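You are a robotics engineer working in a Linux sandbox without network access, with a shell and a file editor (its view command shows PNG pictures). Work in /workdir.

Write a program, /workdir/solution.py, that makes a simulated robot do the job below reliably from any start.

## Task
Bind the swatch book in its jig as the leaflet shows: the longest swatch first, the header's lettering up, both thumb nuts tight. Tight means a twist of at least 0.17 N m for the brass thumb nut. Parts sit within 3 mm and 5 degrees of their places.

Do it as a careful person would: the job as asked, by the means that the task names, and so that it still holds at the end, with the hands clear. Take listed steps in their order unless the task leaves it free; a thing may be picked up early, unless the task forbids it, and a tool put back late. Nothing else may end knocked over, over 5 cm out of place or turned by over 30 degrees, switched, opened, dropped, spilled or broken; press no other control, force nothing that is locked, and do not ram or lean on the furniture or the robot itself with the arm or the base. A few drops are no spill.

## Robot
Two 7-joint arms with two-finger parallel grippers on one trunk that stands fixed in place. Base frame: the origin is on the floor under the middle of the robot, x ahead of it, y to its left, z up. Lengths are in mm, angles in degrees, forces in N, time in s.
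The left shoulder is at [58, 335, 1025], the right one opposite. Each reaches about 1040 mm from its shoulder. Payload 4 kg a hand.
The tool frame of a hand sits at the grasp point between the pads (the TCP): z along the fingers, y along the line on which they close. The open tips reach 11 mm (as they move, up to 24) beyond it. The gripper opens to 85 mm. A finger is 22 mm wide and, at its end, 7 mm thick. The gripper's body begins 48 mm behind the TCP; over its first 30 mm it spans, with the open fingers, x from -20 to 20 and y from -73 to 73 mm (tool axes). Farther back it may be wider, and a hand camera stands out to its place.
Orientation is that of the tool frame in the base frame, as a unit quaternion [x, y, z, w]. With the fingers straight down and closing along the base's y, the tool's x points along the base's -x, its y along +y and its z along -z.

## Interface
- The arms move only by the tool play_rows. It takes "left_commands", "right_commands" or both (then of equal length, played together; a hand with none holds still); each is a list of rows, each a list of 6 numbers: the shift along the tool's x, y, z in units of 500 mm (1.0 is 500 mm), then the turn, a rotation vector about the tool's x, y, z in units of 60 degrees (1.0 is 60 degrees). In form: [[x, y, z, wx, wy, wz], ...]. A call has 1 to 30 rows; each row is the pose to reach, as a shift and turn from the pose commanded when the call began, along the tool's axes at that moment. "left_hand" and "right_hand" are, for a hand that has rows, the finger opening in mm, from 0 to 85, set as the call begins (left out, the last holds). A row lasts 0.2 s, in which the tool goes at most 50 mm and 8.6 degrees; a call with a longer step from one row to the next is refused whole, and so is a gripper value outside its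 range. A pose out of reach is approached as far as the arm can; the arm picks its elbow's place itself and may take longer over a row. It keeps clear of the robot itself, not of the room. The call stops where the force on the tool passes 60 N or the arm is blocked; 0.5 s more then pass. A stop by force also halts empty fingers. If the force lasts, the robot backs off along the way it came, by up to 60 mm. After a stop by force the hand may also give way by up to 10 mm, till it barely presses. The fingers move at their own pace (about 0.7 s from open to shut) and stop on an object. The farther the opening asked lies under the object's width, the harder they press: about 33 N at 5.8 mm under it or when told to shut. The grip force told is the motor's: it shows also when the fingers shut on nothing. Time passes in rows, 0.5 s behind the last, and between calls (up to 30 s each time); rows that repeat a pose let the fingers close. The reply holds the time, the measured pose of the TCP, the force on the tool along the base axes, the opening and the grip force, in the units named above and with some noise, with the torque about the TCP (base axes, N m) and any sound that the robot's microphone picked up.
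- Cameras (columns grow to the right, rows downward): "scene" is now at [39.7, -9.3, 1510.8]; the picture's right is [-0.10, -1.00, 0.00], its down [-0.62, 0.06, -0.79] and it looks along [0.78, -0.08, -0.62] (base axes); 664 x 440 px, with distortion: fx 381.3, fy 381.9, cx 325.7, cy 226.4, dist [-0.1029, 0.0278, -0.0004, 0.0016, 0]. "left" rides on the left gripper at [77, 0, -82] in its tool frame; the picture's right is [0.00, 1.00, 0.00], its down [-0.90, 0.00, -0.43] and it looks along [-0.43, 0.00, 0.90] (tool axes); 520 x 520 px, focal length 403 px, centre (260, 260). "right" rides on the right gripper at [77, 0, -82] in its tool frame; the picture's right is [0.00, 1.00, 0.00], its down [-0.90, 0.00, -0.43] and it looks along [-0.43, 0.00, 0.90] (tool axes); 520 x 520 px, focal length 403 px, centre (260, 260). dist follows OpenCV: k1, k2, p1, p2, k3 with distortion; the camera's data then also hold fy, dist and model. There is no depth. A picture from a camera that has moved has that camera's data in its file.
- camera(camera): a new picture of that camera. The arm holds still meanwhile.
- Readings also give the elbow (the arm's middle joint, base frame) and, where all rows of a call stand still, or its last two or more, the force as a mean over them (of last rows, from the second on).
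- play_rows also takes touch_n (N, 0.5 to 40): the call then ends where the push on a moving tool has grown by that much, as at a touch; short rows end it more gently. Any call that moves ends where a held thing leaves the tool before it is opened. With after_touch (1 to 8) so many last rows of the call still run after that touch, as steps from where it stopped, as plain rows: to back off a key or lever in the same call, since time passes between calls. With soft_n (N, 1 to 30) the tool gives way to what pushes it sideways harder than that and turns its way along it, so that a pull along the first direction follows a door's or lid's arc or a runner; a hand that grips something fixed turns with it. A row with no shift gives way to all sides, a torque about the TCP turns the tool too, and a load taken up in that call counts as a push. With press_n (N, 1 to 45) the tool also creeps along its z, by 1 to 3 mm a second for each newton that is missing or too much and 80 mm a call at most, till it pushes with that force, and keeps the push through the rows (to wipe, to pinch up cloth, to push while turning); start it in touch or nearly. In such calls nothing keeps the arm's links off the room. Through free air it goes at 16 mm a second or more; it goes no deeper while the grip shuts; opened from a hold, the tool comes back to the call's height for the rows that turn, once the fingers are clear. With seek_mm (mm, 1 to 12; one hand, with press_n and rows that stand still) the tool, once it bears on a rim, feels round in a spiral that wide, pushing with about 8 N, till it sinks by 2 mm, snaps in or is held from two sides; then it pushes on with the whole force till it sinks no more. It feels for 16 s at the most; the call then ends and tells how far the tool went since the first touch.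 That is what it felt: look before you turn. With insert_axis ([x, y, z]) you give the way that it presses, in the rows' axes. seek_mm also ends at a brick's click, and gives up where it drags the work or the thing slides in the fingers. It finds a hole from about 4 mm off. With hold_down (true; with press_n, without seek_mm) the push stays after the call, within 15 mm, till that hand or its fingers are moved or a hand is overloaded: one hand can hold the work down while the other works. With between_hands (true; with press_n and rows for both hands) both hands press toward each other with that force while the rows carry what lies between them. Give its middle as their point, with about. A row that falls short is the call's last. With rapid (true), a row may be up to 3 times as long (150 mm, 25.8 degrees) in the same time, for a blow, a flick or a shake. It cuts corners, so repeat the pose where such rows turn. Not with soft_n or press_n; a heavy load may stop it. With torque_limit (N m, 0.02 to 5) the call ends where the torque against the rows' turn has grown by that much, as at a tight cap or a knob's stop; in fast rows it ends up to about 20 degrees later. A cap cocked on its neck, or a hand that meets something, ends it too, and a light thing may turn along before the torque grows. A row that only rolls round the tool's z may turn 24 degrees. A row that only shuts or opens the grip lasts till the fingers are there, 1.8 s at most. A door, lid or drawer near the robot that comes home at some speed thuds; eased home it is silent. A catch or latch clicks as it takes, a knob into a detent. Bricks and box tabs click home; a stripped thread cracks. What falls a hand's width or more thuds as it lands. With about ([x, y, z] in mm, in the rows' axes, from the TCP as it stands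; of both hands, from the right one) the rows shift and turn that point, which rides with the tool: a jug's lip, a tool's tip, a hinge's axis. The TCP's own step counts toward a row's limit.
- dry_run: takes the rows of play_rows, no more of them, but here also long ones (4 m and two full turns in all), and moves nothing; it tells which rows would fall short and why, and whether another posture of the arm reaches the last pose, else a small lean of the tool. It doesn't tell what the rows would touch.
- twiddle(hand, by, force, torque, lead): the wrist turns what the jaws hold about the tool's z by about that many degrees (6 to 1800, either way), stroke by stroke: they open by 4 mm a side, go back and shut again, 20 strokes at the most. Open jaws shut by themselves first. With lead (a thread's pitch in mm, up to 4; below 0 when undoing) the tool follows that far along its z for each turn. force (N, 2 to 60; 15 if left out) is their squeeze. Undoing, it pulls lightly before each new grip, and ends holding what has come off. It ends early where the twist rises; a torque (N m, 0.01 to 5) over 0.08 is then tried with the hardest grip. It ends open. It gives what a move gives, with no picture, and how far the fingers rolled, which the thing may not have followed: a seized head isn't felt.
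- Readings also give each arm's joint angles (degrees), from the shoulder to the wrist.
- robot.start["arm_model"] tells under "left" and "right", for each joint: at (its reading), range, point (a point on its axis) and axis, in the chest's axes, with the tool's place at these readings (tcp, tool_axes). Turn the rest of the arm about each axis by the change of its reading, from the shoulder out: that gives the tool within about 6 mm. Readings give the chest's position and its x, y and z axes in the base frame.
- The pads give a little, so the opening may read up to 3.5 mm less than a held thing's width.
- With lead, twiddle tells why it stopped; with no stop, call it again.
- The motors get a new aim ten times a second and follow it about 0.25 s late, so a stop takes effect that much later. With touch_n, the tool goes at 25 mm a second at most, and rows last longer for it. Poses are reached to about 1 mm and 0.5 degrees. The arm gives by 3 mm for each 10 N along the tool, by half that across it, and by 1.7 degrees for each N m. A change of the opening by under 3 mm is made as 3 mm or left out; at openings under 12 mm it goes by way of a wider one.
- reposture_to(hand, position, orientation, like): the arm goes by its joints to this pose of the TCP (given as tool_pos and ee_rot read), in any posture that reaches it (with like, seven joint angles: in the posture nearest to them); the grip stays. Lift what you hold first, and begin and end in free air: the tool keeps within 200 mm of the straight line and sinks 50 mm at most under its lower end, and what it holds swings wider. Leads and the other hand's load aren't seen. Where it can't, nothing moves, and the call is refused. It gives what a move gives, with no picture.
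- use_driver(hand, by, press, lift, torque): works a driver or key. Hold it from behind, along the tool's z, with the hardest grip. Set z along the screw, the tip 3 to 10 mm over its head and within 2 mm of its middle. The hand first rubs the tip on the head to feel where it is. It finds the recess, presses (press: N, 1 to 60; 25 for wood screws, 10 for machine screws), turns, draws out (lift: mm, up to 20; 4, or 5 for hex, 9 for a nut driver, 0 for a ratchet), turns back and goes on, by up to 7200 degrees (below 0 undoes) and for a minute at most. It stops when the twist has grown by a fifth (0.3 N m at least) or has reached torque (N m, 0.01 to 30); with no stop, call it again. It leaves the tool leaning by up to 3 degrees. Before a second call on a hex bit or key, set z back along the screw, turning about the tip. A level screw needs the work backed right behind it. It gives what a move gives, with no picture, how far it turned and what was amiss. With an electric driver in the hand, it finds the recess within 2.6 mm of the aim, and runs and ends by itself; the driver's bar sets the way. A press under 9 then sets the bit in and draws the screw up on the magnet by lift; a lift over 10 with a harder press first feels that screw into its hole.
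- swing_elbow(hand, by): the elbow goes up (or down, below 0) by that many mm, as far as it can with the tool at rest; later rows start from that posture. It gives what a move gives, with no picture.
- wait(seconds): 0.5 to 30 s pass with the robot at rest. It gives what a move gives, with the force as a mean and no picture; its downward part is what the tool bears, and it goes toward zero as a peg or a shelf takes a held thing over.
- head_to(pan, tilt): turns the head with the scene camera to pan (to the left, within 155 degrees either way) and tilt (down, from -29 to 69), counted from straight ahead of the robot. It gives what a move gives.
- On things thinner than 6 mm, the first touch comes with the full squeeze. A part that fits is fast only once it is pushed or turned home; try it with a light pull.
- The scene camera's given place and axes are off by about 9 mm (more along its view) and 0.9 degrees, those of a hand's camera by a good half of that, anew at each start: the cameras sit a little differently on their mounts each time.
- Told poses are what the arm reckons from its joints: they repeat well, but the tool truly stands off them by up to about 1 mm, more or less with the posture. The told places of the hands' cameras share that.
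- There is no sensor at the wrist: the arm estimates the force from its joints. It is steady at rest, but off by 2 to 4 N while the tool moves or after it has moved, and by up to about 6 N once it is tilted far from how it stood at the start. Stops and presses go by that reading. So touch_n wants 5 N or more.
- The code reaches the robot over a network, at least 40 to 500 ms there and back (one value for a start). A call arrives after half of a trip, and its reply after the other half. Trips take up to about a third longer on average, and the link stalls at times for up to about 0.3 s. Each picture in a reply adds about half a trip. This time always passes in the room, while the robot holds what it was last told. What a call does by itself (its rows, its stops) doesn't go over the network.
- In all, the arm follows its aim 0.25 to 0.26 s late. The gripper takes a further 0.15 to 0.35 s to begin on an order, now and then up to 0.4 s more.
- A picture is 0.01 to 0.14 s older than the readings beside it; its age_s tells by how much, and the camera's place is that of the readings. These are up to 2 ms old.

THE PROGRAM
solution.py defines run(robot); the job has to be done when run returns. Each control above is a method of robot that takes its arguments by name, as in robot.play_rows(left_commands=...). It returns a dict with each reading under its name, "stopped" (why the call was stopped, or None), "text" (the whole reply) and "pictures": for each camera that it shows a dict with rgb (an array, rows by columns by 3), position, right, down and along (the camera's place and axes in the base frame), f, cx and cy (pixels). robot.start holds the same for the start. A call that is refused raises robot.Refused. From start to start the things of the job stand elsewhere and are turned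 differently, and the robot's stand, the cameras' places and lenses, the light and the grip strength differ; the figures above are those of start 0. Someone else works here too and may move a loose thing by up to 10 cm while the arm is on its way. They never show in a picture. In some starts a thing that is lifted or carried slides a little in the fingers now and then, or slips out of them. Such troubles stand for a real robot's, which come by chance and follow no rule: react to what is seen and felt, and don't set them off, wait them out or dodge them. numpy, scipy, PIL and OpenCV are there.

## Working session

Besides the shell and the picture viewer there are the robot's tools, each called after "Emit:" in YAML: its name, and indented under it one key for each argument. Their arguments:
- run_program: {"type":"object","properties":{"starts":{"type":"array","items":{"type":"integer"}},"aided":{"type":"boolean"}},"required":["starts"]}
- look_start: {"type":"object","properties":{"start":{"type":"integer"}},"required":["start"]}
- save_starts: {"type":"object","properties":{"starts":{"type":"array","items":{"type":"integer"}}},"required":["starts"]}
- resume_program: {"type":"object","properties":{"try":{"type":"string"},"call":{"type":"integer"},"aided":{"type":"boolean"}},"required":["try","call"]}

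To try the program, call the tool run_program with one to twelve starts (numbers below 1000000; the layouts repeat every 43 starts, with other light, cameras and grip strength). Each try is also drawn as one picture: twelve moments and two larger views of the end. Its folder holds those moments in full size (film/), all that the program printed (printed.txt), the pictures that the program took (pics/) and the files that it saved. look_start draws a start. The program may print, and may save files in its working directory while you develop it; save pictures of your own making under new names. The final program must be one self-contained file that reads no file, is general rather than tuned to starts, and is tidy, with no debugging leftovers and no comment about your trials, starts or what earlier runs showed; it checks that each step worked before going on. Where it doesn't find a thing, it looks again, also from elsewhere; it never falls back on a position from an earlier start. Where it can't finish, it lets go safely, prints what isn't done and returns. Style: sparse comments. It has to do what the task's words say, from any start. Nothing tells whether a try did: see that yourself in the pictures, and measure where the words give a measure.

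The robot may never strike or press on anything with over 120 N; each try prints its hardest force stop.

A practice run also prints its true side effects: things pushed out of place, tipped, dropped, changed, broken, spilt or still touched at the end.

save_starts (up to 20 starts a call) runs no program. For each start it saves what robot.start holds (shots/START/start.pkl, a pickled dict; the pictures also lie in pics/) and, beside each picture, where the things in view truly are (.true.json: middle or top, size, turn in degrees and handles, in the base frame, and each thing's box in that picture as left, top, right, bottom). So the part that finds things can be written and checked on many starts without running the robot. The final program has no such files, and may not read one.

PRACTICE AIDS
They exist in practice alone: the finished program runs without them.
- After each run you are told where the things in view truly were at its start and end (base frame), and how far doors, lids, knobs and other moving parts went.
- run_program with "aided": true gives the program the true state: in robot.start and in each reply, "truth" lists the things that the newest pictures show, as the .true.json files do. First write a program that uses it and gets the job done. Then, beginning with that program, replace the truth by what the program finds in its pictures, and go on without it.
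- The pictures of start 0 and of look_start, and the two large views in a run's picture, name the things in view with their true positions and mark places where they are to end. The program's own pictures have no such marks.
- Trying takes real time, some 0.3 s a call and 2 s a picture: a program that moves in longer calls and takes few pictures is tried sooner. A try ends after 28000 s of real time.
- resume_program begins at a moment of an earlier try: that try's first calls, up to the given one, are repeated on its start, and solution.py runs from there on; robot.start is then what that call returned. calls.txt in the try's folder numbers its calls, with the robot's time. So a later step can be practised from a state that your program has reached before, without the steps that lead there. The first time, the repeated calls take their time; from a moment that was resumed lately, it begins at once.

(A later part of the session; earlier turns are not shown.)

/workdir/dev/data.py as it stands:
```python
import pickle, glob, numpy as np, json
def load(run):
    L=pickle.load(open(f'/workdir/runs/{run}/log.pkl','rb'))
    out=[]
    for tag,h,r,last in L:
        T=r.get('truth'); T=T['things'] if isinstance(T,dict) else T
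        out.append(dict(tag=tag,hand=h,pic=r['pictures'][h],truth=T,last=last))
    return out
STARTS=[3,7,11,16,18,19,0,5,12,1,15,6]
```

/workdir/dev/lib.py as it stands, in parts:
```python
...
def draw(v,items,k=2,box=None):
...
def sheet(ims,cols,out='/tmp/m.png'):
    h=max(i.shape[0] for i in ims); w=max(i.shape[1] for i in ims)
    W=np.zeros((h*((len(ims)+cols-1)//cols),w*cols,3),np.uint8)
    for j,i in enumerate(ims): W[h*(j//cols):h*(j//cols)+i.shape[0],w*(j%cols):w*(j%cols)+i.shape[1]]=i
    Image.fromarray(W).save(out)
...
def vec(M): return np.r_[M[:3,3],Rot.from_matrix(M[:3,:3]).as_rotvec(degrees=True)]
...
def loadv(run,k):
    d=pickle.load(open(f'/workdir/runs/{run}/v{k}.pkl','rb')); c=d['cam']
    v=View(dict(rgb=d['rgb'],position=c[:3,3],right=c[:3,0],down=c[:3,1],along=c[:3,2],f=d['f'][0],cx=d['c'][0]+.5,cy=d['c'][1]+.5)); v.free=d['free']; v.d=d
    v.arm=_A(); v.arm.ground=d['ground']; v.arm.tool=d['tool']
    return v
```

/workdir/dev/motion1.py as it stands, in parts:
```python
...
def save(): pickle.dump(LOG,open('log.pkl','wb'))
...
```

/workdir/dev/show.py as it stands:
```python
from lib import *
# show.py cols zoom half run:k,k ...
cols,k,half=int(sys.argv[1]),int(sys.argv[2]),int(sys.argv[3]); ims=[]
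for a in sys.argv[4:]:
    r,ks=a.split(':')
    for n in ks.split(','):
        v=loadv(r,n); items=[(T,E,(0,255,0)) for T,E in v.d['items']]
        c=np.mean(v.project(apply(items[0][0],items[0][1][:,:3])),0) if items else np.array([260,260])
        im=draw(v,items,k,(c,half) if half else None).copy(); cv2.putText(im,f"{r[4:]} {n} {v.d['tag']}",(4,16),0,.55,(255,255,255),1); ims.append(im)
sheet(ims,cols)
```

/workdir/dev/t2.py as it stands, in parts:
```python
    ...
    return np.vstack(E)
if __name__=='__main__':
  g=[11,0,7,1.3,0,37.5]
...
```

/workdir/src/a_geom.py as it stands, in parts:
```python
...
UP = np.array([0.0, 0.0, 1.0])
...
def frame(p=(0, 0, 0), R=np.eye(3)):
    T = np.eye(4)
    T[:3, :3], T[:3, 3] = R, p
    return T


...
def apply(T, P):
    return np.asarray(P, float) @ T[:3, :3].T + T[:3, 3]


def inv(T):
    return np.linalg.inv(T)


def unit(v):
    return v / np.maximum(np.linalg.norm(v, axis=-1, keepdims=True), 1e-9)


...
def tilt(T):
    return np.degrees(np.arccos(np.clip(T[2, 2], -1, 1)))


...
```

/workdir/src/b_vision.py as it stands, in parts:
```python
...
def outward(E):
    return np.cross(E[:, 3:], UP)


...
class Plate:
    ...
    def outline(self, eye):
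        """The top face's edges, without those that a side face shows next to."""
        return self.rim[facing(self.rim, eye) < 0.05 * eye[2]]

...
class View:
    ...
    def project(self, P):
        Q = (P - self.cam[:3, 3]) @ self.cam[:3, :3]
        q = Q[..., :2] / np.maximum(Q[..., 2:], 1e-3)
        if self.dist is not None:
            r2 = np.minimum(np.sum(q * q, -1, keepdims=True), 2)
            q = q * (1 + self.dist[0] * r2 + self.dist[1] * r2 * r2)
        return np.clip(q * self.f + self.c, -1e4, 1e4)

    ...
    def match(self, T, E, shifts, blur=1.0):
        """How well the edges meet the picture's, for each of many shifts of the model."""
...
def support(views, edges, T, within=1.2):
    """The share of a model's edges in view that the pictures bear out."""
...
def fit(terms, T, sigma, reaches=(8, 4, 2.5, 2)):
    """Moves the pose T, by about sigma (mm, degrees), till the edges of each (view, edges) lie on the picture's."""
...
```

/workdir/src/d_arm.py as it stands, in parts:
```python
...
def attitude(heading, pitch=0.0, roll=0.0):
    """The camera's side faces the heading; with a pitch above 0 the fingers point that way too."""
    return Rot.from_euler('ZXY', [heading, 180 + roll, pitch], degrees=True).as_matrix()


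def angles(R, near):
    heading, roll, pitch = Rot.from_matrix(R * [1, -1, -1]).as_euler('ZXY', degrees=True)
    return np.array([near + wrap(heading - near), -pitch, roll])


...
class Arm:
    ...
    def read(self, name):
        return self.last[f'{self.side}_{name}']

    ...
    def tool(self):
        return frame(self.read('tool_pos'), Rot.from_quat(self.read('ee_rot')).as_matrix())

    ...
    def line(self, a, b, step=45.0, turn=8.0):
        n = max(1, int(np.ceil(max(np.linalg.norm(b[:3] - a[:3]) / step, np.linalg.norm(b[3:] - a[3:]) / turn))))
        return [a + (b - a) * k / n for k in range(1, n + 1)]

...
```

View /tmp/m.png

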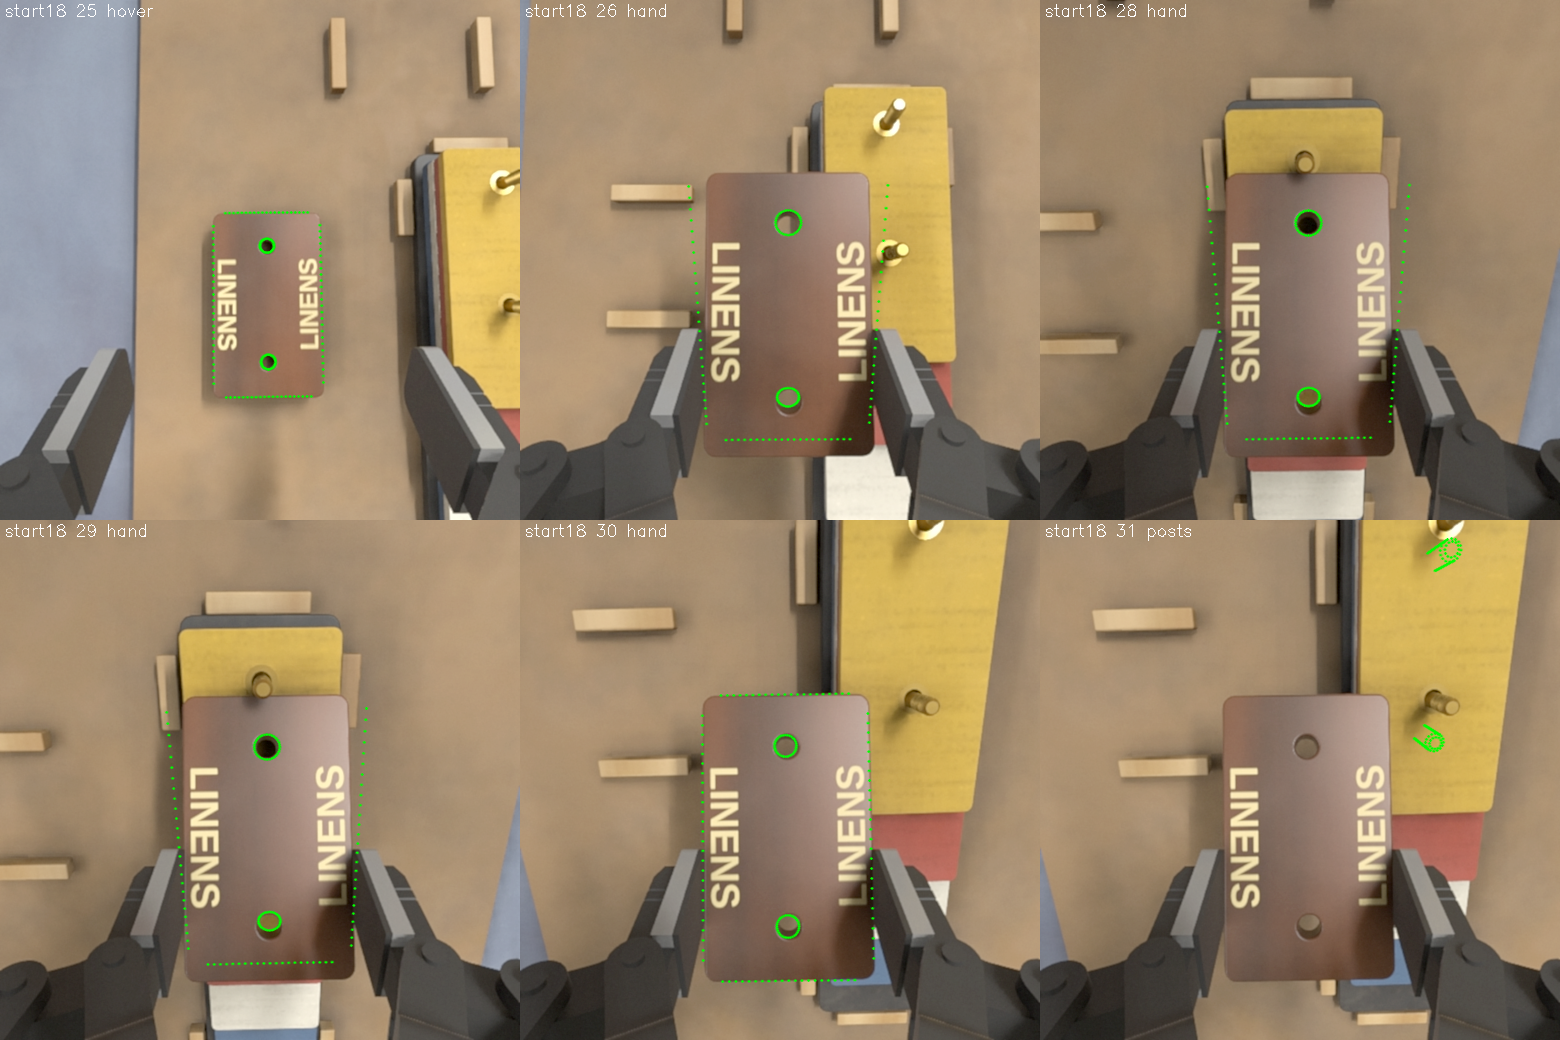

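```bash
cd /workdir/dev && cat > /tmp/z.py <<'E'
import sys; sys.path.insert(0,'/workdir/dev')
from lib import *
ims=[]
for r,n,cs in (('011_start18',26,((230,215),(310,215),(290,420))),('010_start0',32,None),('010_start4',26,None)):
    v=loadv(r,n); T,E=v.d['items'][0]
    cs=cs or v.project(apply(T,[[34,12,0],[34,-12,0],[-34,-12,0]]))
    for c in cs: ims.append(draw(v,[],5,(np.array(c),52)))
sheet(ims,3)
E
python /tmp/z.py
```

```text
(no output)
```

View /tmp/m.png

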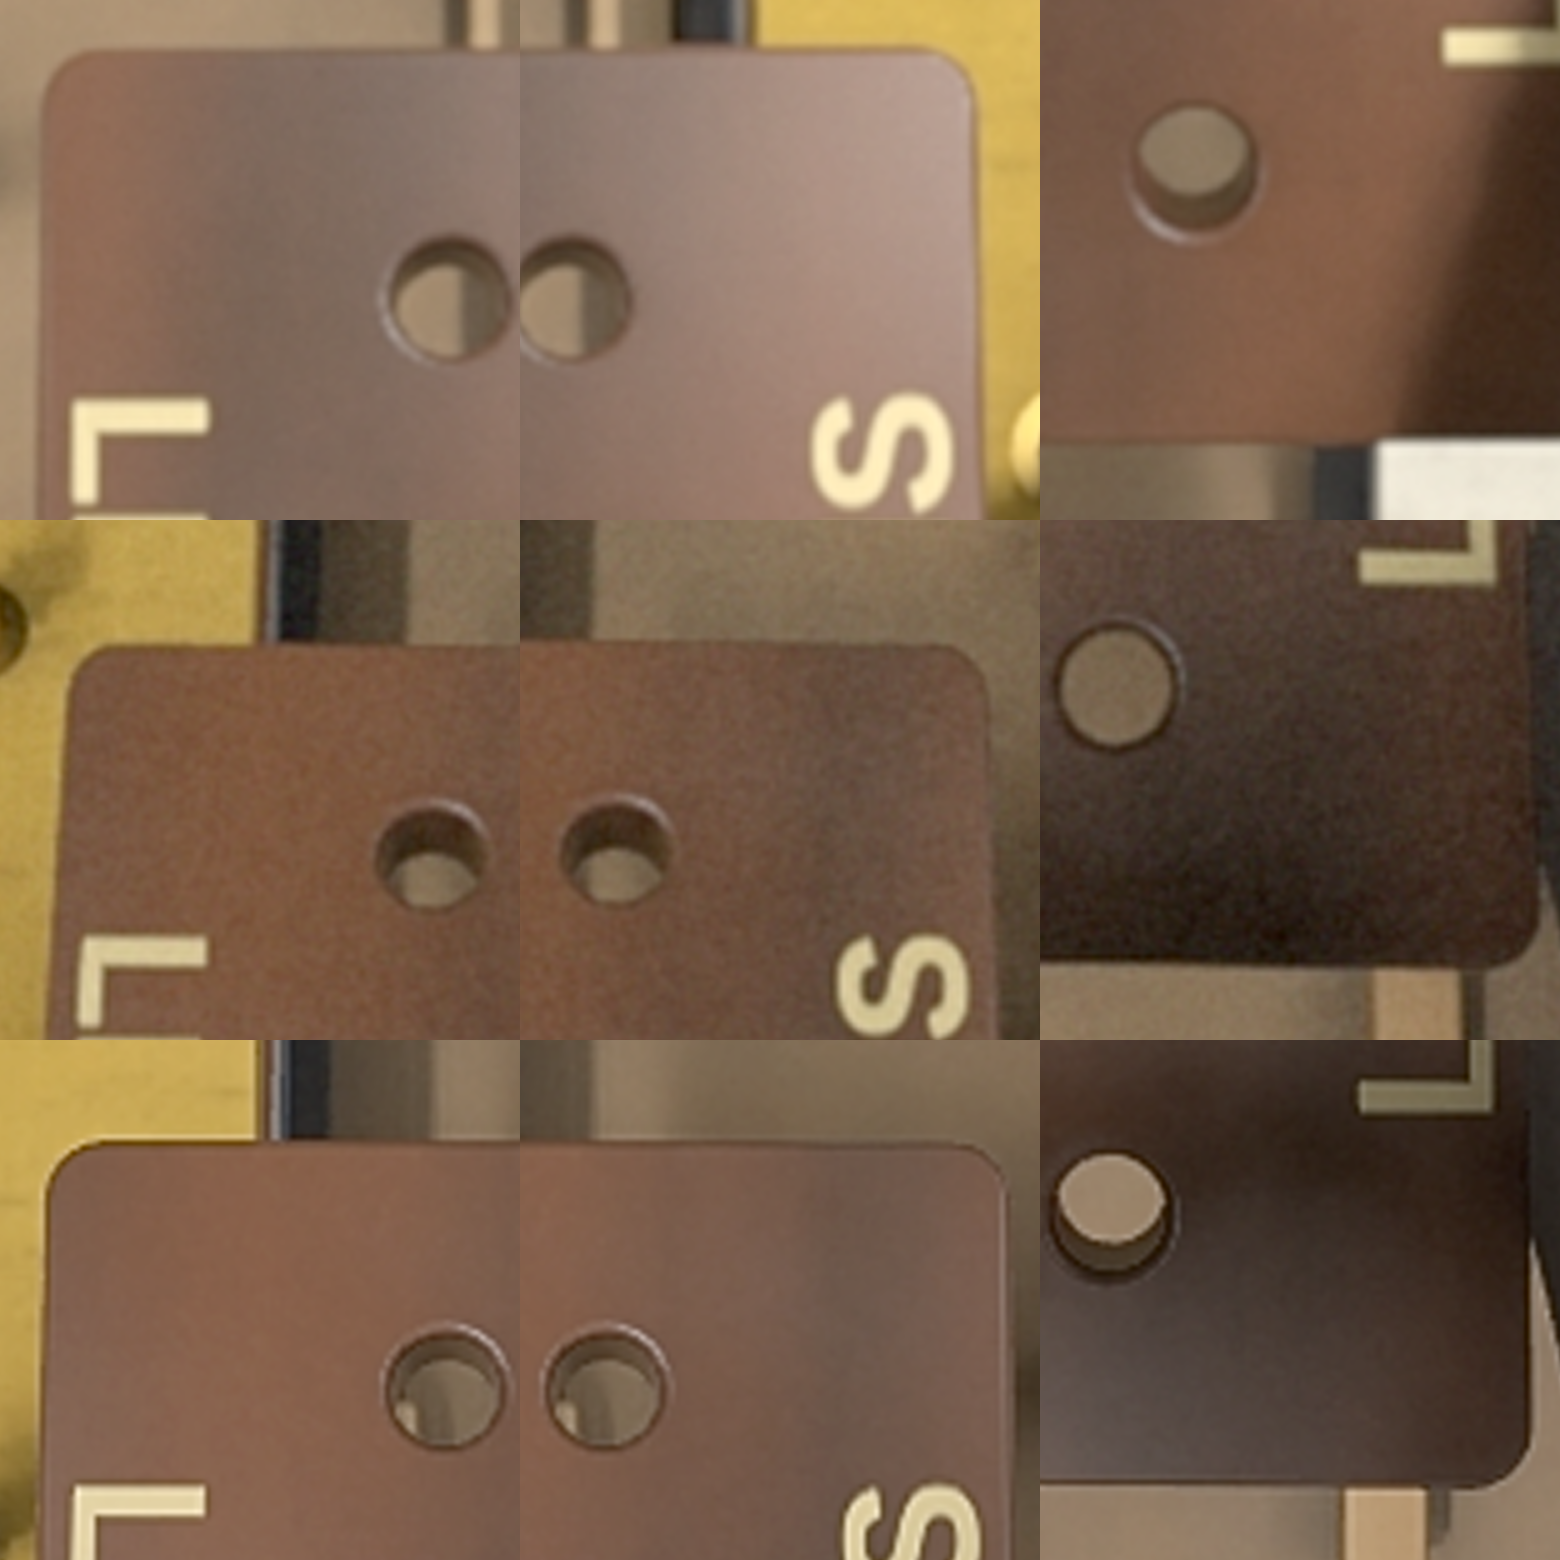

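```bash
cd /workdir && grep -H 'TROUBLE\|SOUND' runs/011_start*/out.txt | grep -v 'out of reach' | sed 's/runs.011_start//; s/.out.txt//' | cut -c1-110 | awk '{printf "%s | ", $0} NR%2==0{print ""}'; echo; python - <<'E'
import glob,re
for f in sorted(glob.glob('runs/01[01]_start*/out.txt')):
    for l in open(f):
        m=re.match(r'(\d+) t\d+ (hand|nut hand): (.*?)\[(.*?)\] (.*)',l)
        if m:
            d=[float(x) for x in m[4].split()]
            if max(map(abs,d[:3]))>2 or max(map(abs,d[3:]))>2.5: print(f[5:-8],m[1],m[2],m[3][:7],d,m[5])
E
```

```text
0:333 t585 TROUBLE: stopped in row 16 (left hand): the held thing left the tool; the commanded pose is now the | 1:114 t164 TROUBLE: it does not lie flat on the stack | 
11:199 t292 TROUBLE: the fingers did not get it | 16:281 t415 TROUBLE: the nut did not go onto the post | 
18:198 t275 TROUBLE: the holes did not go over the posts | 18:251 t356 TROUBLE: the holes did not go over the posts | 
18:307 t439 TROUBLE: the holes did not go over the posts | 18:365 t522 TROUBLE: the holes did not go over the posts | 
18:408 t589 TROUBLE: it slipped out of the fingers | 18:460 t661 TROUBLE: it is not made out in the fingers | 
19:193 t283 TROUBLE: it is no longer where it was | 19:222 t330 TROUBLE: the nut cannot be set upright | 
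19:252 t382 TROUBLE: the nut cannot be set upright | 19:282 t434 TROUBLE: the nut cannot be set upright | 
19:312 t486 TROUBLE: the nut cannot be set upright | 19:350 t554 TROUBLE: the nut cannot be set upright | 
2:56 t86 TROUBLE: it slipped out of the fingers | 2:91 t137 TROUBLE: it slipped out of the fingers | 
3:44 t73 TROUBLE: it slipped out of the fingers | 8:35 t50 TROUBLE: the jig with the back in it was not made out | 
8:101 t150 TROUBLE: the holes did not go over the posts | 8:213 t307 TROUBLE: the holes did not go over the posts | 

010_start0 306 hand header  [-0.18, -0.35, 2.25, 0.01, 2.37, 0.32] 0.78 0.75 [v34]
010_start0 336 nut hand  [1.03, 0.06, -2.17, -0.01, -4.73, -0.0] 0.88 [v41]
010_start0 341 nut hand  [-0.7, 0.04, 1.27, -0.01, 6.87, 0.0] 0.89 [v42]
010_start0 348 nut hand  [1.28, 0.05, -1.96, -0.01, -9.19, -0.0] 0.89 [v45]
010_start0 358 nut hand  [0.93, -0.02, -1.16, 0.0, -10.66, 0.0] 0.86 [v46]
010_start4 212 nut hand  [2.12, 0.01, -3.81, -0.0, -8.59, -0.0] 0.82 [v36]
010_start4 362 nut hand  [1.98, -0.03, -3.11, 0.0, -10.54, 0.0] 0.88 [v48]
011_start1 50 hand 225 mm  [0.49, -0.03, 1.3, -0.05, -2.69, -0.32] 0.99 0.99 [v2]
011_start11 172 hand header  [-1.72, 0.04, -3.09, 0.17, -11.42, 0.01] 0.67 0.78 [v26]
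011_start11 175 hand header  [2.68, 0.03, 2.12, -0.38, 14.5, -0.33] 0.73 0.64 [v28]
011_start11 180 hand header  [-1.56, -0.17, 0.6, -0.02, -4.35, -0.03] 0.81 0.77 [v29]
011_start12 171 hand header  [-0.67, 0.0, -3.95, 0.34, -7.54, -0.07] 0.65 0.81 [v26]
011_start12 174 hand header  [0.76, 0.21, 3.55, -0.07, 7.83, -0.46] 0.74 0.50 [v28]
011_start16 172 hand header  [-1.04, -0.23, -3.98, -0.13, -9.04, -0.42] 0.67 0.81 [v26]
011_start16 175 hand header  [2.36, 0.31, 5.67, 0.16, 14.08, 0.27] 0.69 0.64 [v28]
011_start16 180 hand header  [-1.02, 0.22, -3.03, -0.3, -7.14, -0.91] 0.77 0.75 [v29]
011_start16 482 nut hand  [0.62, -0.02, -0.75, 0.0, -3.1, 0.0] 0.96 [v65]
011_start18 172 hand header  [-0.78, 0.44, 8.85, -0.0, -22.47, 0.31] 0.52 0.80 [v26]
011_start18 189 hand header  [-2.09, 0.35, -7.97, -0.14, 21.2, -0.36] 0.73 0.67 [v30]
011_start18 192 hand header  [-0.95, -0.62, -3.96, 0.05, -8.56, -0.51] 0.64 0.80 [v32]
011_start18 198 hand header  [1.59, -0.1, 2.89, 0.19, 11.06, 0.09] 0.71 0.56 [v36]
011_start18 239 hand header  [0.24, -0.05, -2.92, 0.01, 6.2, -0.04] 0.90 0.81 [v39]
011_start18 295 hand header  [-0.59, -0.15, -3.49, 0.0, -8.88, -0.36] 0.67 0.73 [v50]
011_start18 298 hand header  [0.69, -0.11, 2.77, 0.3, 8.33, 0.45] 0.79 0.62 [v52]
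011_start18 353 hand header  [-0.94, 0.01, -2.63, -0.1, -9.8, 0.27] 0.63 0.69 [v61]
011_start18 356 hand header  [1.02, 0.48, 1.84, -0.09, 10.74, 0.13] 0.79 0.69 [v63]
011_start18 451 hand header  [-0.23, -0.18, -2.77, 0.09, -8.85, -0.55] 0.69 0.77 [v73]
011_start18 454 hand header  [0.82, 0.05, 2.6, -0.04, 8.94, 0.18] 0.83 0.73 [v75]
011_start18 460 hand header  [2.18, 0.16, 1.16, -0.08, 20.83, -0.49] 0.50 0.88 [v79]
011_start2 245 hand header  [-0.75, -0.2, -3.58, 0.05, -9.74, -0.31] 0.72 0.84 [v31]
011_start2 248 hand header  [2.34, 0.52, 3.68, -0.13, 12.93, -0.22] 0.71 0.55 [v33]
011_start2 258 hand header  [-1.36, -0.53, -1.61, 0.31, -4.26, 0.98] 0.77 0.66 [v34]
011_start3 223 hand 120 mm  [0.51, -0.08, -3.32, 0.06, 1.93, -0.22] 0.87 0.80 [v22]
011_start3 226 hand 120 mm  [0.01, 0.02, -2.85, -0.06, 2.12, 0.05] 0.82 0.71 [v24]
011_start3 236 hand 120 mm  [0.02, 0.08, -3.19, -0.06, 4.53, 0.16] 0.86 0.77 [v25]
011_start3 257 hand header  [-0.03, 0.43, -1.09, -0.21, 5.13, -0.03] 0.81 0.75 [v28]
011_start3 265 hand header  [0.82, -0.3, 1.95, -0.2, 3.66, 0.55] 0.76 0.70 [v31]
011_start5 189 hand header  [-0.6, 0.01, -1.04, -0.32, -2.61, -0.02] 0.72 0.52 [v29]
011_start7 171 hand header  [-0.93, -0.07, -4.08, 0.04, -10.92, -0.37] 0.68 0.77 [v26]
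011_start7 174 hand header  [0.88, -0.12, -0.18, -0.14, 4.86, -0.07] 0.65 0.69 [v28]
011_start7 184 hand header  [-0.12, 0.41, 3.31, -0.42, 3.37, -0.36] 0.76 0.62 [v29]
011_start7 201 hand header  [1.71, -0.33, 1.24, 0.11, 5.97, 0.7] 0.77 0.78 [v33]
011_start7 402 nut hand  [0.65, -0.04, -0.57, 0.0, -6.59, 0.0] 0.88 [v60]
011_start7 412 nut hand  [-0.28, 0.01, 2.06, 0.0, 0.0, 0.0] 0.86 [v61]
011_start7 416 nut hand  [-0.82, 0.01, 2.08, -0.0, 6.07, 0.0] 0.94 [v62]
```

```bash
cd /workdir/dev && cat > t13.py <<'E'
from lib import *
import re
def entries(pat,runs='01[01]'):
    for f in sorted(glob.glob(f'/workdir/runs/{runs}_start*/out.txt')):
        L=open(f).read().split('\n')
        for i,l in enumerate(L):
            m=re.search(pat+r'.*\[v(\d+)\]',l)
            if m: yield f.split('/')[-2],int(m[1]),l,L[:i]
if __name__=='__main__':
    P=Plate('h',91,54,9,45.5)
    def sil(eye):
        E=P.outline(eye).copy(); E[:,2]=-0.45; E[:,:3]-=0.05*outward(E); return E
    acc=[];seen=set()
    for r,n,l,before in entries('hand: header'):
        if r in seen: continue
        seen.add(r)
        plan=[b for b in before if 'plan: header' in b][-1]
        g=[float(x) for x in re.findall(r'-?\d+\.\d*',plan.split('header')[1])]
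        grip=frame(g[:3],attitude(0,g[4])); v=loadv(r,n)
        T=fit([(v,sil)],v.arm.tool@inv(grip),[3,1,3,.2,.5,2],(8,5,3,2,1.5)); q=support([v],sil,T)
        print(r,n,vec(grip@inv(v.arm.tool)@T),round(q,2))
        if q<.75: continue
        xs,ys=np.meshgrid(np.arange(-35,35.01,.05),np.arange(28,-28.01,-.05))
        uv=v.project(apply(T,np.stack([xs,ys,0*xs],-1))).astype(np.float32)
        g=cv2.remap((v.rgb[...,1]/100)**2.0,uv,None,cv2.INTER_CUBIC); 
        bg=cv2.GaussianBlur(cv2.erode(g,np.ones((71,71))),(0,0),20); hi=cv2.GaussianBlur(cv2.dilate(g,np.ones((121,121))),(0,0),20)
        g=np.clip((g-bg)/np.maximum(hi-bg,.3),0,1); acc+=[g,g[::-1,::-1]]
    A=np.median(acc,0); np.save('/tmp/letters.npy',A)
    im=np.dstack([(A*255).astype(np.uint8)]*3).copy()[660:]
    for x in range(-35,36,5): cv2.line(im,(int((x+35)*20),0),(int((x+35)*20),12),(0,255,0)); cv2.putText(im,str(x),(int((x+35)*20),26),0,.5,(0,255,0))
    for y in range(-28,-4,2): cv2.putText(im,str(y),(0,int((28-y)*20)-660),0,.5,(0,255,0))
    sheet([im],1)
E
python t13.py
```

```text
010_start0 32 [ 0.81 -0.05 -1.84 -0.01 -0.06 -0.23] 1.0
010_start4 26 [ 0.25  0.    0.05 -0.    0.06  0.23] 0.95
011_start0 26 [ 0.05  0.02 -1.91 -0.01  0.   -0.19] 1.0
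011_start11 26 [-0.64 -0.11 -0.29 -0.01 -0.07 -0.21] 0.91
011_start12 26 [-0.32 -0.2  -0.42 -0.   -0.08 -0.36] 0.88
011_start16 26 [-0.46 -0.17 -0.49 -0.   -0.07 -0.31] 0.85
011_start18 26 [ 0.33 -0.01 -0.38 -0.01 -0.04  0.29] 0.94
011_start19 26 [-0.14  0.06  0.23 -0.01 -0.07  0.06] 0.85
011_start2 31 [ 0.05 -0.07 -0.27 -0.   -0.1  -0.35] 0.86
011_start3 28 [-1.2   0.12 -3.13 -0.02  0.04 -0.11] 0.96
011_start5 26 [ 0.98  0.22 -0.11 -0.   -0.08 -0.07] 0.97
011_start7 26 [ 0.29 -0.13 -1.11 -0.01  0.02 -0.5 ] 0.97
```

View /tmp/m.png

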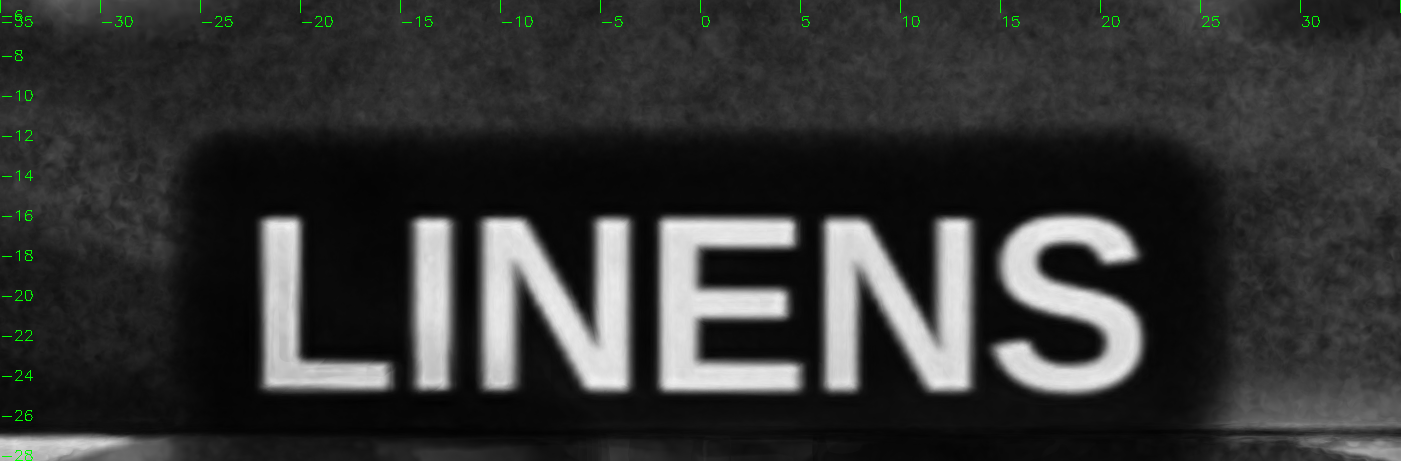

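```bash
cd /workdir/dev && python show.py 4 1 190 011_start3:22,24,25,28,30,31 011_start1:2,4,11,12 011_start7:59,60 && grep -v 'dry:\|swing:\|swung:' ../runs/011_start3/out.txt | sed -n '37,56p' | cut -c1-130;  grep -v 'dry:\|swing:\|swung:' ../runs/011_start7/out.txt | grep -A22 'nut plan' | tail -24 | cut -c1-130
```

```text
206 t267 lowered: [-0.14  0.39 -1.23  0.07  0.24 -0.18] [0.4, -2.0, 3.7]
211 t272 seated: 155 mm swatch [-0.86 -0.55  0.92 -0.02  0.39  0.11] 0.98 [v20]
212 t272 plan: 120 mm swatch right [-22.15   0.    15.61] [ 0. 30. -0.]
214 t276 hover: 120 mm swatch [ 0.17 -0.2   0.4   0.   -0.    0.05] 1.00 [v21]
223 t290 hand: 120 mm swatch [ 0.51 -0.08 -3.32  0.06  1.93 -0.22] 0.87 0.80 [v22]
223 t290 posts: [ 0.23 -0.39  0.22  0.   -0.    0.01] 0.83 [v23]
226 t293 hand: 120 mm swatch [ 0.01  0.02 -2.85 -0.06  2.12  0.05] 0.82 0.71 [v24]
233 t300 over: [-0.58  0.16 -0.24 -0.1   0.08 -0.22] [0.7, -0.7, 2.9]
236 t304 hand: 120 mm swatch [ 0.02  0.08 -3.19 -0.06  4.53  0.16] 0.86 0.77 [v25]
236 t304 entered: [[ 28.09   0.59  30.23] [-28.74   0.32  34.65]] [0.3, -1.8, 2.1]
237 t305 lowered: [ 0.18  0.06 -0.48 -0.13  0.26 -0.14] [-0.8, -2.5, 4.4]
242 t310 seated: 120 mm swatch [-0.33 -0.27  0.54  0.   -0.09  0.12] 0.98 [v26]
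246 t317 plan: header right [-32.95   0.    12.61] [ 0. 30. -0.]
249 t323 hover: header [ 0.11 -0.39 -0.34  0.    0.    0.08] 0.97 [v27]
257 t335 hand: header [-0.03  0.43 -1.09 -0.21  5.13 -0.03] 0.81 0.75 [v28]
257 t335 posts: [-0.13  0.2   0.31 -0.   -0.   -0.25] 0.84 [v29]
260 t338 hand: header [-0.15 -0.01 -0.56  0.04 -0.68 -0.37] 0.81 0.70 [v30]
262 t340 over: [-0.02 -0.09  0.18 -0.14 -0.07  0.13] [0.2, -0.2, 1.7]
265 t343 hand: header [ 0.82 -0.3   1.95 -0.2   3.66  0.55] 0.76 0.70 [v31]
265 t343 entered: [[ 28.78  -0.33  36.4 ] [-28.1   -0.72  40.03]] [0.7, 0.6, 1.1]
--
387 t589 nut plan: right [ 693.41 -464.6   780.09  -60.     25.      0.  ] [727.63 -83.3  825.79  20.29  25.    -0.  ]
390 t596 nut hover: [-0.09  1.   -0.4 ] 0.77 [v57]
399 t608 nut hand: [-0.21 -0.02 -1.9  -0.   -0.18 -0.  ] 0.98 [v58]
399 t608 posts: [ 1.04 -0.27  0.    0.    0.    0.  ] 0.93 [v59]
402 t610 nut hand: [ 0.65 -0.04 -0.57  0.   -6.59  0.  ] 0.88 [v60]
410 t619 stop: right ["stopped in row 9 (right hand): the force on the tool changed by as much as was asked; the commanded pose no
412 t620 nut hand: [-0.28  0.01  2.06  0.    0.    0.  ] 0.86 [v61]
412 t620 nut down: 1.47 [-0.28  0.06  2.06] [-1.7, 0.6, 0.7]
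416 t624 nut hand: [-0.82  0.01  2.08 -0.    6.07  0.  ] 0.94 [v62]
416 t624 posts: [-0.86 -0.39 -0.01 -0.    0.   -0.  ] 0.76 [v63]
419 t626 nut hand: [ 0.37  0.01 -1.57  0.01  0.61 -0.  ] 0.96 [v64]
427 t635 stop: right ["stopped in row 9 (right hand): the force on the tool changed by as much as was asked; the commanded pose no
429 t636 nut hand: [-0.04 -0.01  0.3  -0.   -0.   -0.  ] 0.94 [v65]
429 t636 nut down: 1.34 [-0.04 -0.02  0.3 ] [0.4, 0.6, 0.4]
433 t639 nut hand: [-0.01 -0.03  0.31 -0.01 -0.18 -0.  ] 0.95 [v66]
433 t639 posts: [ 1.19  0.52  0.    0.    0.   -0.  ] 0.93 [v67]
436 t642 nut hand: [ 0.05 -0.02 -0.08 -0.   -0.44 -0.  ] 0.96 [v68]
444 t650 stop: right ["stopped in row 9 (right hand): the force on the tool changed by as much as was asked; the commanded pose no
446 t652 nut hand: [-0.03 -0.02  0.04 -0.    0.   -0.  ] 0.92 [v69]
446 t652 nut down: 1.66 [-0.03 -0.    0.04] [0.1, 2.2, -1.0]
450 t655 nut hand: [-0.08 -0.03  0.25 -0.01  0.52  0.  ] 0.95 [v70]
450 t655 posts: [-1.17 -0.24 -0.01 -0.    0.    0.  ] 0.74 [v71]
453 t657 nut hand: [-0.    0.01 -0.13  0.01  0.09 -0.  ] 0.96 [v72]
```

View /tmp/m.png

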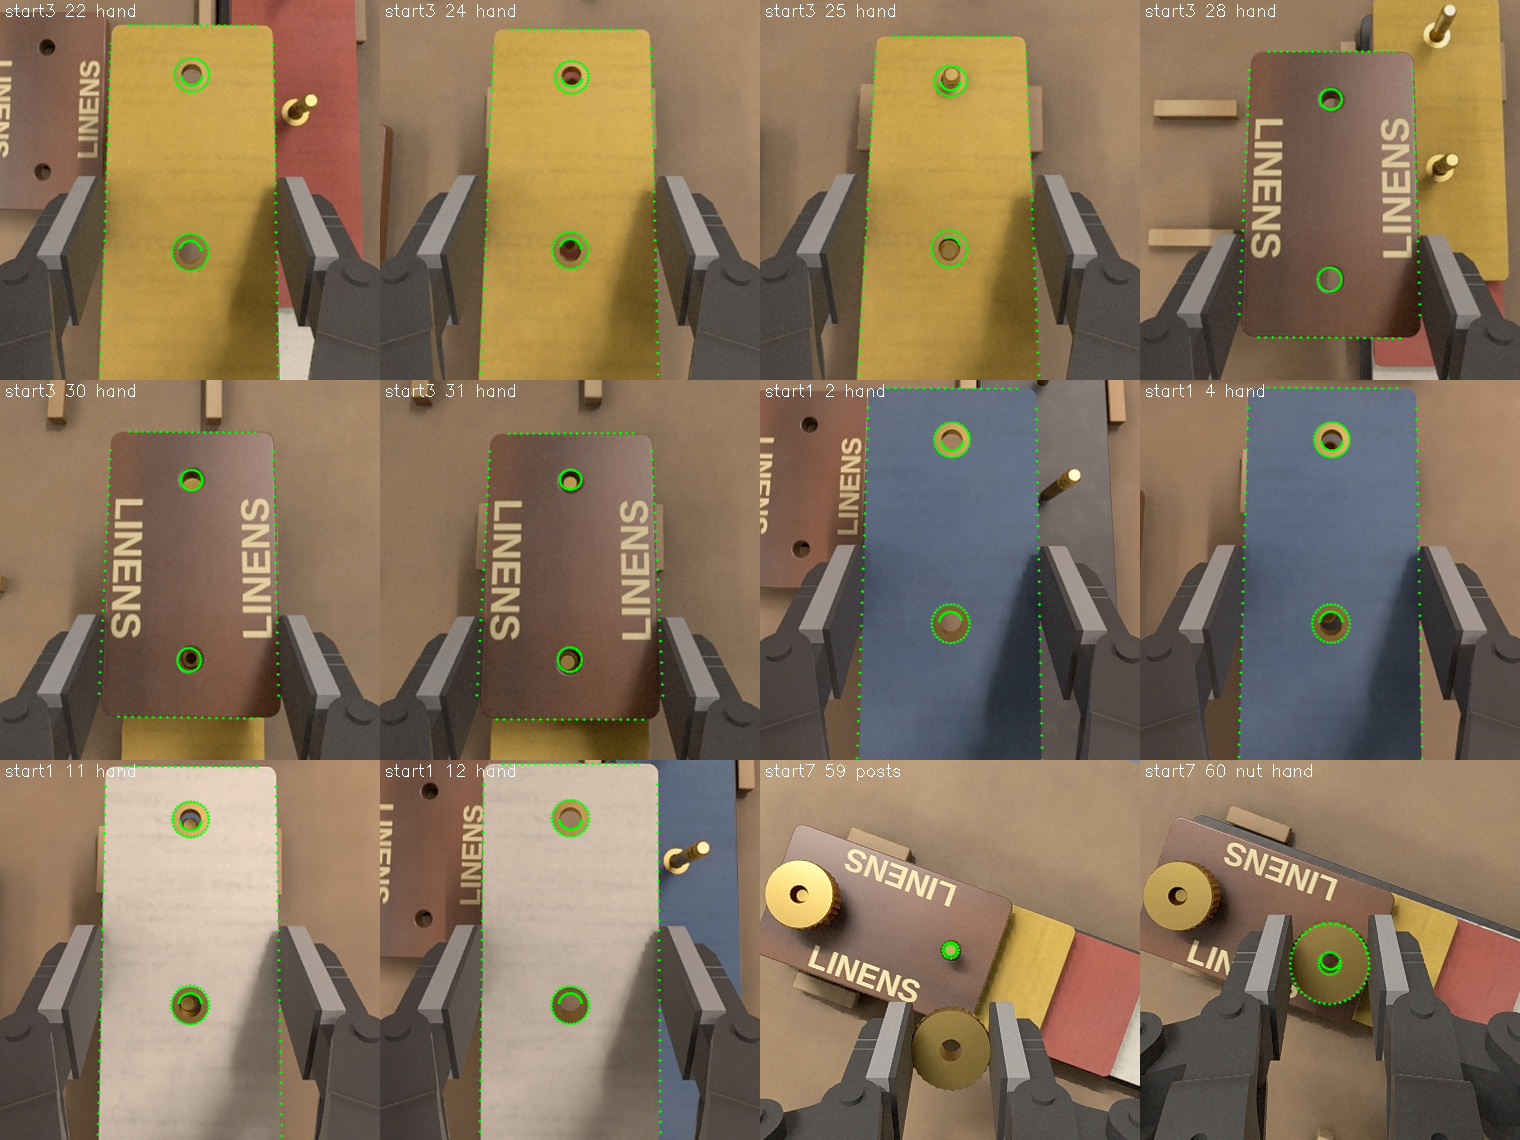

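```bash
cd /workdir && for s in 0 3 5 7 11 12 16; do echo "== $s: $(grep 'nut down' runs/011_start$s/out.txt | awk '{printf "%s(%s) ", $5,$1}')"; done; grep -v 'dry:\|swing:\|swung:' runs/011_start16/out.txt | grep -A34 -m1 'nut plan' | sed 's/stopped in row/row/; s/: the force.*//' | cut -c1-130; sed -n '403,412p' runs/011_start7/calls.txt
```

```text
== 0: 5.58(220) 4.83(426) 
== 3: 6.32(303) 
== 5: 6.10(225) 1.78(378) 5.66(394) 
== 7: 1.67(237) 1.53(249) 1.82(266) 6.50(283) 1.47(412) 1.34(429) 1.66(446) 5.57(463) 
== 11: 5.52(247) 1.86(376) 5.27(393) 
== 12: 5.67(218) 6.00(334) 
== 16: 1.04(216) 1.95(232) 2.34(249) 2.49(263) 2.43(280) 5.92(365) 5.55(495) 
192 t297 nut plan: right [ 479.54 -186.39  768.28   10.67   40.      0.  ] [681.91 -25.57 827.52  26.06  14.76   0.  ]
195 t306 nut hover: [-0.01  0.28 -0.24] 0.84 [v32]
203 t319 nut hand: [-0.15 -0.05 -0.31  0.01 -0.44  0.  ] 0.91 [v33]
203 t319 posts: [ 0.51 -1.1  -0.04  0.    0.   -0.  ] 0.89 [v34]
206 t322 nut hand: [-0.27 -0.04  0.34  0.    1.06 -0.  ] 0.90 [v35]
214 t334 stop: right ["row 9 (right hand)
216 t335 nut hand: [-0.06 -0.04  0.21  0.    0.   -0.  ] 0.93 [v36]
216 t335 nut down: 1.04 [-0.06 -0.    0.21] [-0.2, -1.0, -1.0]
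220 t340 nut hand: [ 0.43 -0.04 -0.64  0.01 -1.22  0.  ] 0.88 [v37]
220 t340 posts: [-0.01 -0.02 -0.04  0.    0.   -0.  ] 0.89 [v38]
223 t343 nut hand: [ 0.19 -0.03 -0.48  0.   -0.36 -0.  ] 0.93 [v39]
230 t354 stop: right ["row 9 (right hand)
232 t355 nut hand: [-0.06 -0.02  0.28  0.01 -0.   -0.  ] 0.93 [v40]
232 t355 nut down: 1.95 [-0.06  0.01  0.28] [1.7, -1.0, -0.1]
236 t360 nut hand: [-0.01 -0.01  0.05  0.01  0.07 -0.  ] 0.93 [v41]
236 t360 posts: [-0.16  0.06 -0.05  0.    0.    0.  ] 0.87 [v42]
239 t363 nut hand: [ 0.18 -0.03 -0.39  0.   -0.49 -0.  ] 0.92 [v43]
247 t374 stop: right ["row 9 (right hand)
249 t376 nut hand: [-0.04 -0.02  0.23  0.   -0.   -0.  ] 0.84 [v44]
249 t376 nut down: 2.34 [-0.04  0.01  0.23] [-0.2, -0.4, -0.6]
253 t380 nut hand: [-0.05  0.02  0.13  0.01  0.41 -0.  ] 0.91 [v45]
253 t380 posts: [-0.    0.02 -0.01 -0.    0.    0.  ] 0.85 [v46]
256 t383 nut hand: [ 0.2   0.01 -0.39  0.   -0.84 -0.  ] 0.84 [v47]
263 t393 nut hand: [-0.16 -0.02  0.52  0.   -0.   -0.  ] 0.83 [v48]
263 t393 nut down: 2.49 [-0.16 -0.02  0.52] [-0.4, -1.0, 2.3]
267 t397 nut hand: [-0.36  0.01  0.77  0.01  0.99 -0.  ] 0.95 [v49]
267 t397 posts: [-0.28  0.41 -0.   -0.    0.    0.  ] 0.89 [v50]
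270 t401 nut hand: [ 0.2   0.   -0.32  0.   -0.78 -0.  ] 0.88 [v51]
278 t412 stop: right ["row 9 (right hand)
280 t414 nut hand: [ 0.01 -0.01 -0.02 -0.   -0.   -0.  ] 0.86 [v52]
280 t414 nut down: 2.43 [ 0.01 -0.01 -0.02] [-0.3, -1.9, -0.5]
281 t415 TROUBLE: the nut did not go onto the post
286 t427 stop: right ["row 15 (right hand)
309 t466 survey: [ 650.67 -130.67  751.23    0.     -0.     90.  ] [681.63 -54.44 759.36   0.    -0.    89.91] {} [([ 415.49, -189
310 t475 stop: right ['right hand out of reach, approached as far as the arm can: row 7 (row 7: joint 4 at its end (1 is at the sh
403 611.3 s play_rows
404 612.5 s wait
405 613.3 s play_rows
406 614.3 s wait
407 615.1 s play_rows
408 616.1 s wait
409 616.9 s play_rows
410 619.2 s play_rows
411 620.3 s wait
412 620.3 s camera
```

```bash
cd /workdir/dev && cat > /tmp/z.py <<'E'
import sys; sys.path.insert(0,'/workdir/dev')
from lib import *
from t13 import entries
ims=[]
for r,n,l,before in entries('posts:','011'):
    if not any('nut plan' in b for b in before): continue
    L=open(f'/workdir/runs/{r}/out.txt').read().split('\n')[len(before):]
    dn=[x for x in L if 'nut down' in x]
    if not dn: continue
    sunk=float(dn[0].split()[4])
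    v=loadv(r,n); post=v.d['items'][0]; tip=apply(post[0],post[1][:12,:3]).mean(0)
    w=loadv(r,n+2); T=w.d['items'][0][0]
    off=apply(T,[0,0,-9])-tip; hd=unit(w.arm.tool[:3,0]*[1,1,0])
    print(r,n,sunk,'bottom-tip along/across/z',np.round([off@hd,off@np.cross(UP,hd),off[2]],2),'tilt',round(tilt(T),1),'pitch',round(angles(w.arm.tool[:3,:3],0)[1]), 'ray to post',round(np.degrees(np.arctan2((tip-v.cam[:3,3])@hd,v.cam[2,3]-tip[2]))))
    if len(ims)<15 and r[-1] in '7651':
        im=draw(w,[(post[0],post[1][:12],(0,255,0))],6,(w.project(apply(T,[0,0,5])),26)).copy(); cv2.putText(im,f'{r[9:]} {n+2} {sunk}',(4,16),0,.6,(255,255,255),1); ims.append(im)
sheet(ims,5)
E
python /tmp/z.py
```

```text
011_start0 34 5.58 bottom-tip along/across/z [-0.1   0.58 -5.5 ] tilt 0.2 pitch 25 ray to post 1
011_start0 45 4.83 bottom-tip along/across/z [-0.33 -0.44 -4.87] tilt 0.3 pitch 25 ray to post 0
011_start11 36 5.52 bottom-tip along/across/z [ 0.46 -0.01 -5.71] tilt 0.1 pitch 25 ray to post -1
011_start11 46 1.86 bottom-tip along/across/z [-0.12  0.11 -1.58] tilt 0.4 pitch 23 ray to post -4
011_start11 50 5.27 bottom-tip along/across/z [-0.45  0.34 -5.68] tilt 0.1 pitch 23 ray to post -2
011_start12 34 5.67 bottom-tip along/across/z [-0.18  0.02 -5.44] tilt 0.3 pitch 25 ray to post 0
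011_start12 43 6.0 bottom-tip along/across/z [-0.39 -0.04 -5.62] tilt 0.3 pitch 25 ray to post 1
011_start16 34 1.04 bottom-tip along/across/z [ 0.3  -0.05 -0.84] tilt 0.3 pitch 14 ray to post -8
011_start16 38 1.95 bottom-tip along/across/z [ 0.63  0.49 -1.67] tilt 0.2 pitch 16 ray to post -8
011_start16 42 2.34 bottom-tip along/across/z [-0.11  0.   -2.11] tilt 0.0 pitch 16 ray to post -6
011_start16 46 2.49 bottom-tip along/across/z [ 0.57 -0.12 -1.97] tilt 0.2 pitch 16 ray to post -5
011_start16 50 2.43 bottom-tip along/across/z [-0.22  0.44 -2.46] tilt 0.3 pitch 16 ray to post -3
011_start16 56 5.92 bottom-tip along/across/z [-0.5   0.17 -5.82] tilt 0.1 pitch 25 ray to post 0
011_start16 66 5.55 bottom-tip along/across/z [-0.55  0.01 -5.67] tilt 0.3 pitch 32 ray to post 5
011_start3 36 6.32 bottom-tip along/across/z [-17.52 -22.13 -53.03] tilt 0.0 pitch 30 ray to post 6
011_start3 38 6.32 bottom-tip along/across/z [ 0.09 -0.39 -5.91] tilt 0.1 pitch 31 ray to post 6
011_start5 34 6.1 bottom-tip along/across/z [ 0.12 -0.98 -6.59] tilt 0.3 pitch 25 ray to post -1
011_start5 44 1.78 bottom-tip along/across/z [ 0.12 -0.01 -2.02] tilt 0.0 pitch 25 ray to post 1
011_start5 48 5.66 bottom-tip along/across/z [-0.28 -0.13 -5.38] tilt 0.1 pitch 25 ray to post 2
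011_start7 38 1.67 bottom-tip along/across/z [ 0.25  0.37 -1.19] tilt 0.3 pitch 15 ray to post -8
011_start7 42 1.53 bottom-tip along/across/z [ 0.38 -0.11 -1.17] tilt 0.2 pitch 15 ray to post -6
011_start7 46 1.82 bottom-tip along/across/z [ 0.85 -0.36 -1.32] tilt 0.3 pitch 15 ray to post -5
011_start7 50 6.5 bottom-tip along/across/z [-0.2  -0.17 -6.16] tilt 0.1 pitch 15 ray to post -4
011_start7 59 1.47 bottom-tip along/across/z [ 0.87 -0.3   0.59] tilt 0.1 pitch 32 ray to post 2
011_start7 63 1.34 bottom-tip along/across/z [-0.18 -0.56 -1.03] tilt 0.1 pitch 25 ray to post 8
011_start7 67 1.66 bottom-tip along/across/z [ 0.24  0.03 -1.62] tilt 0.1 pitch 26 ray to post 4
011_start7 71 5.57 bottom-tip along/across/z [-0.01 -0.18 -5.47] tilt 0.1 pitch 25 ray to post 5
```

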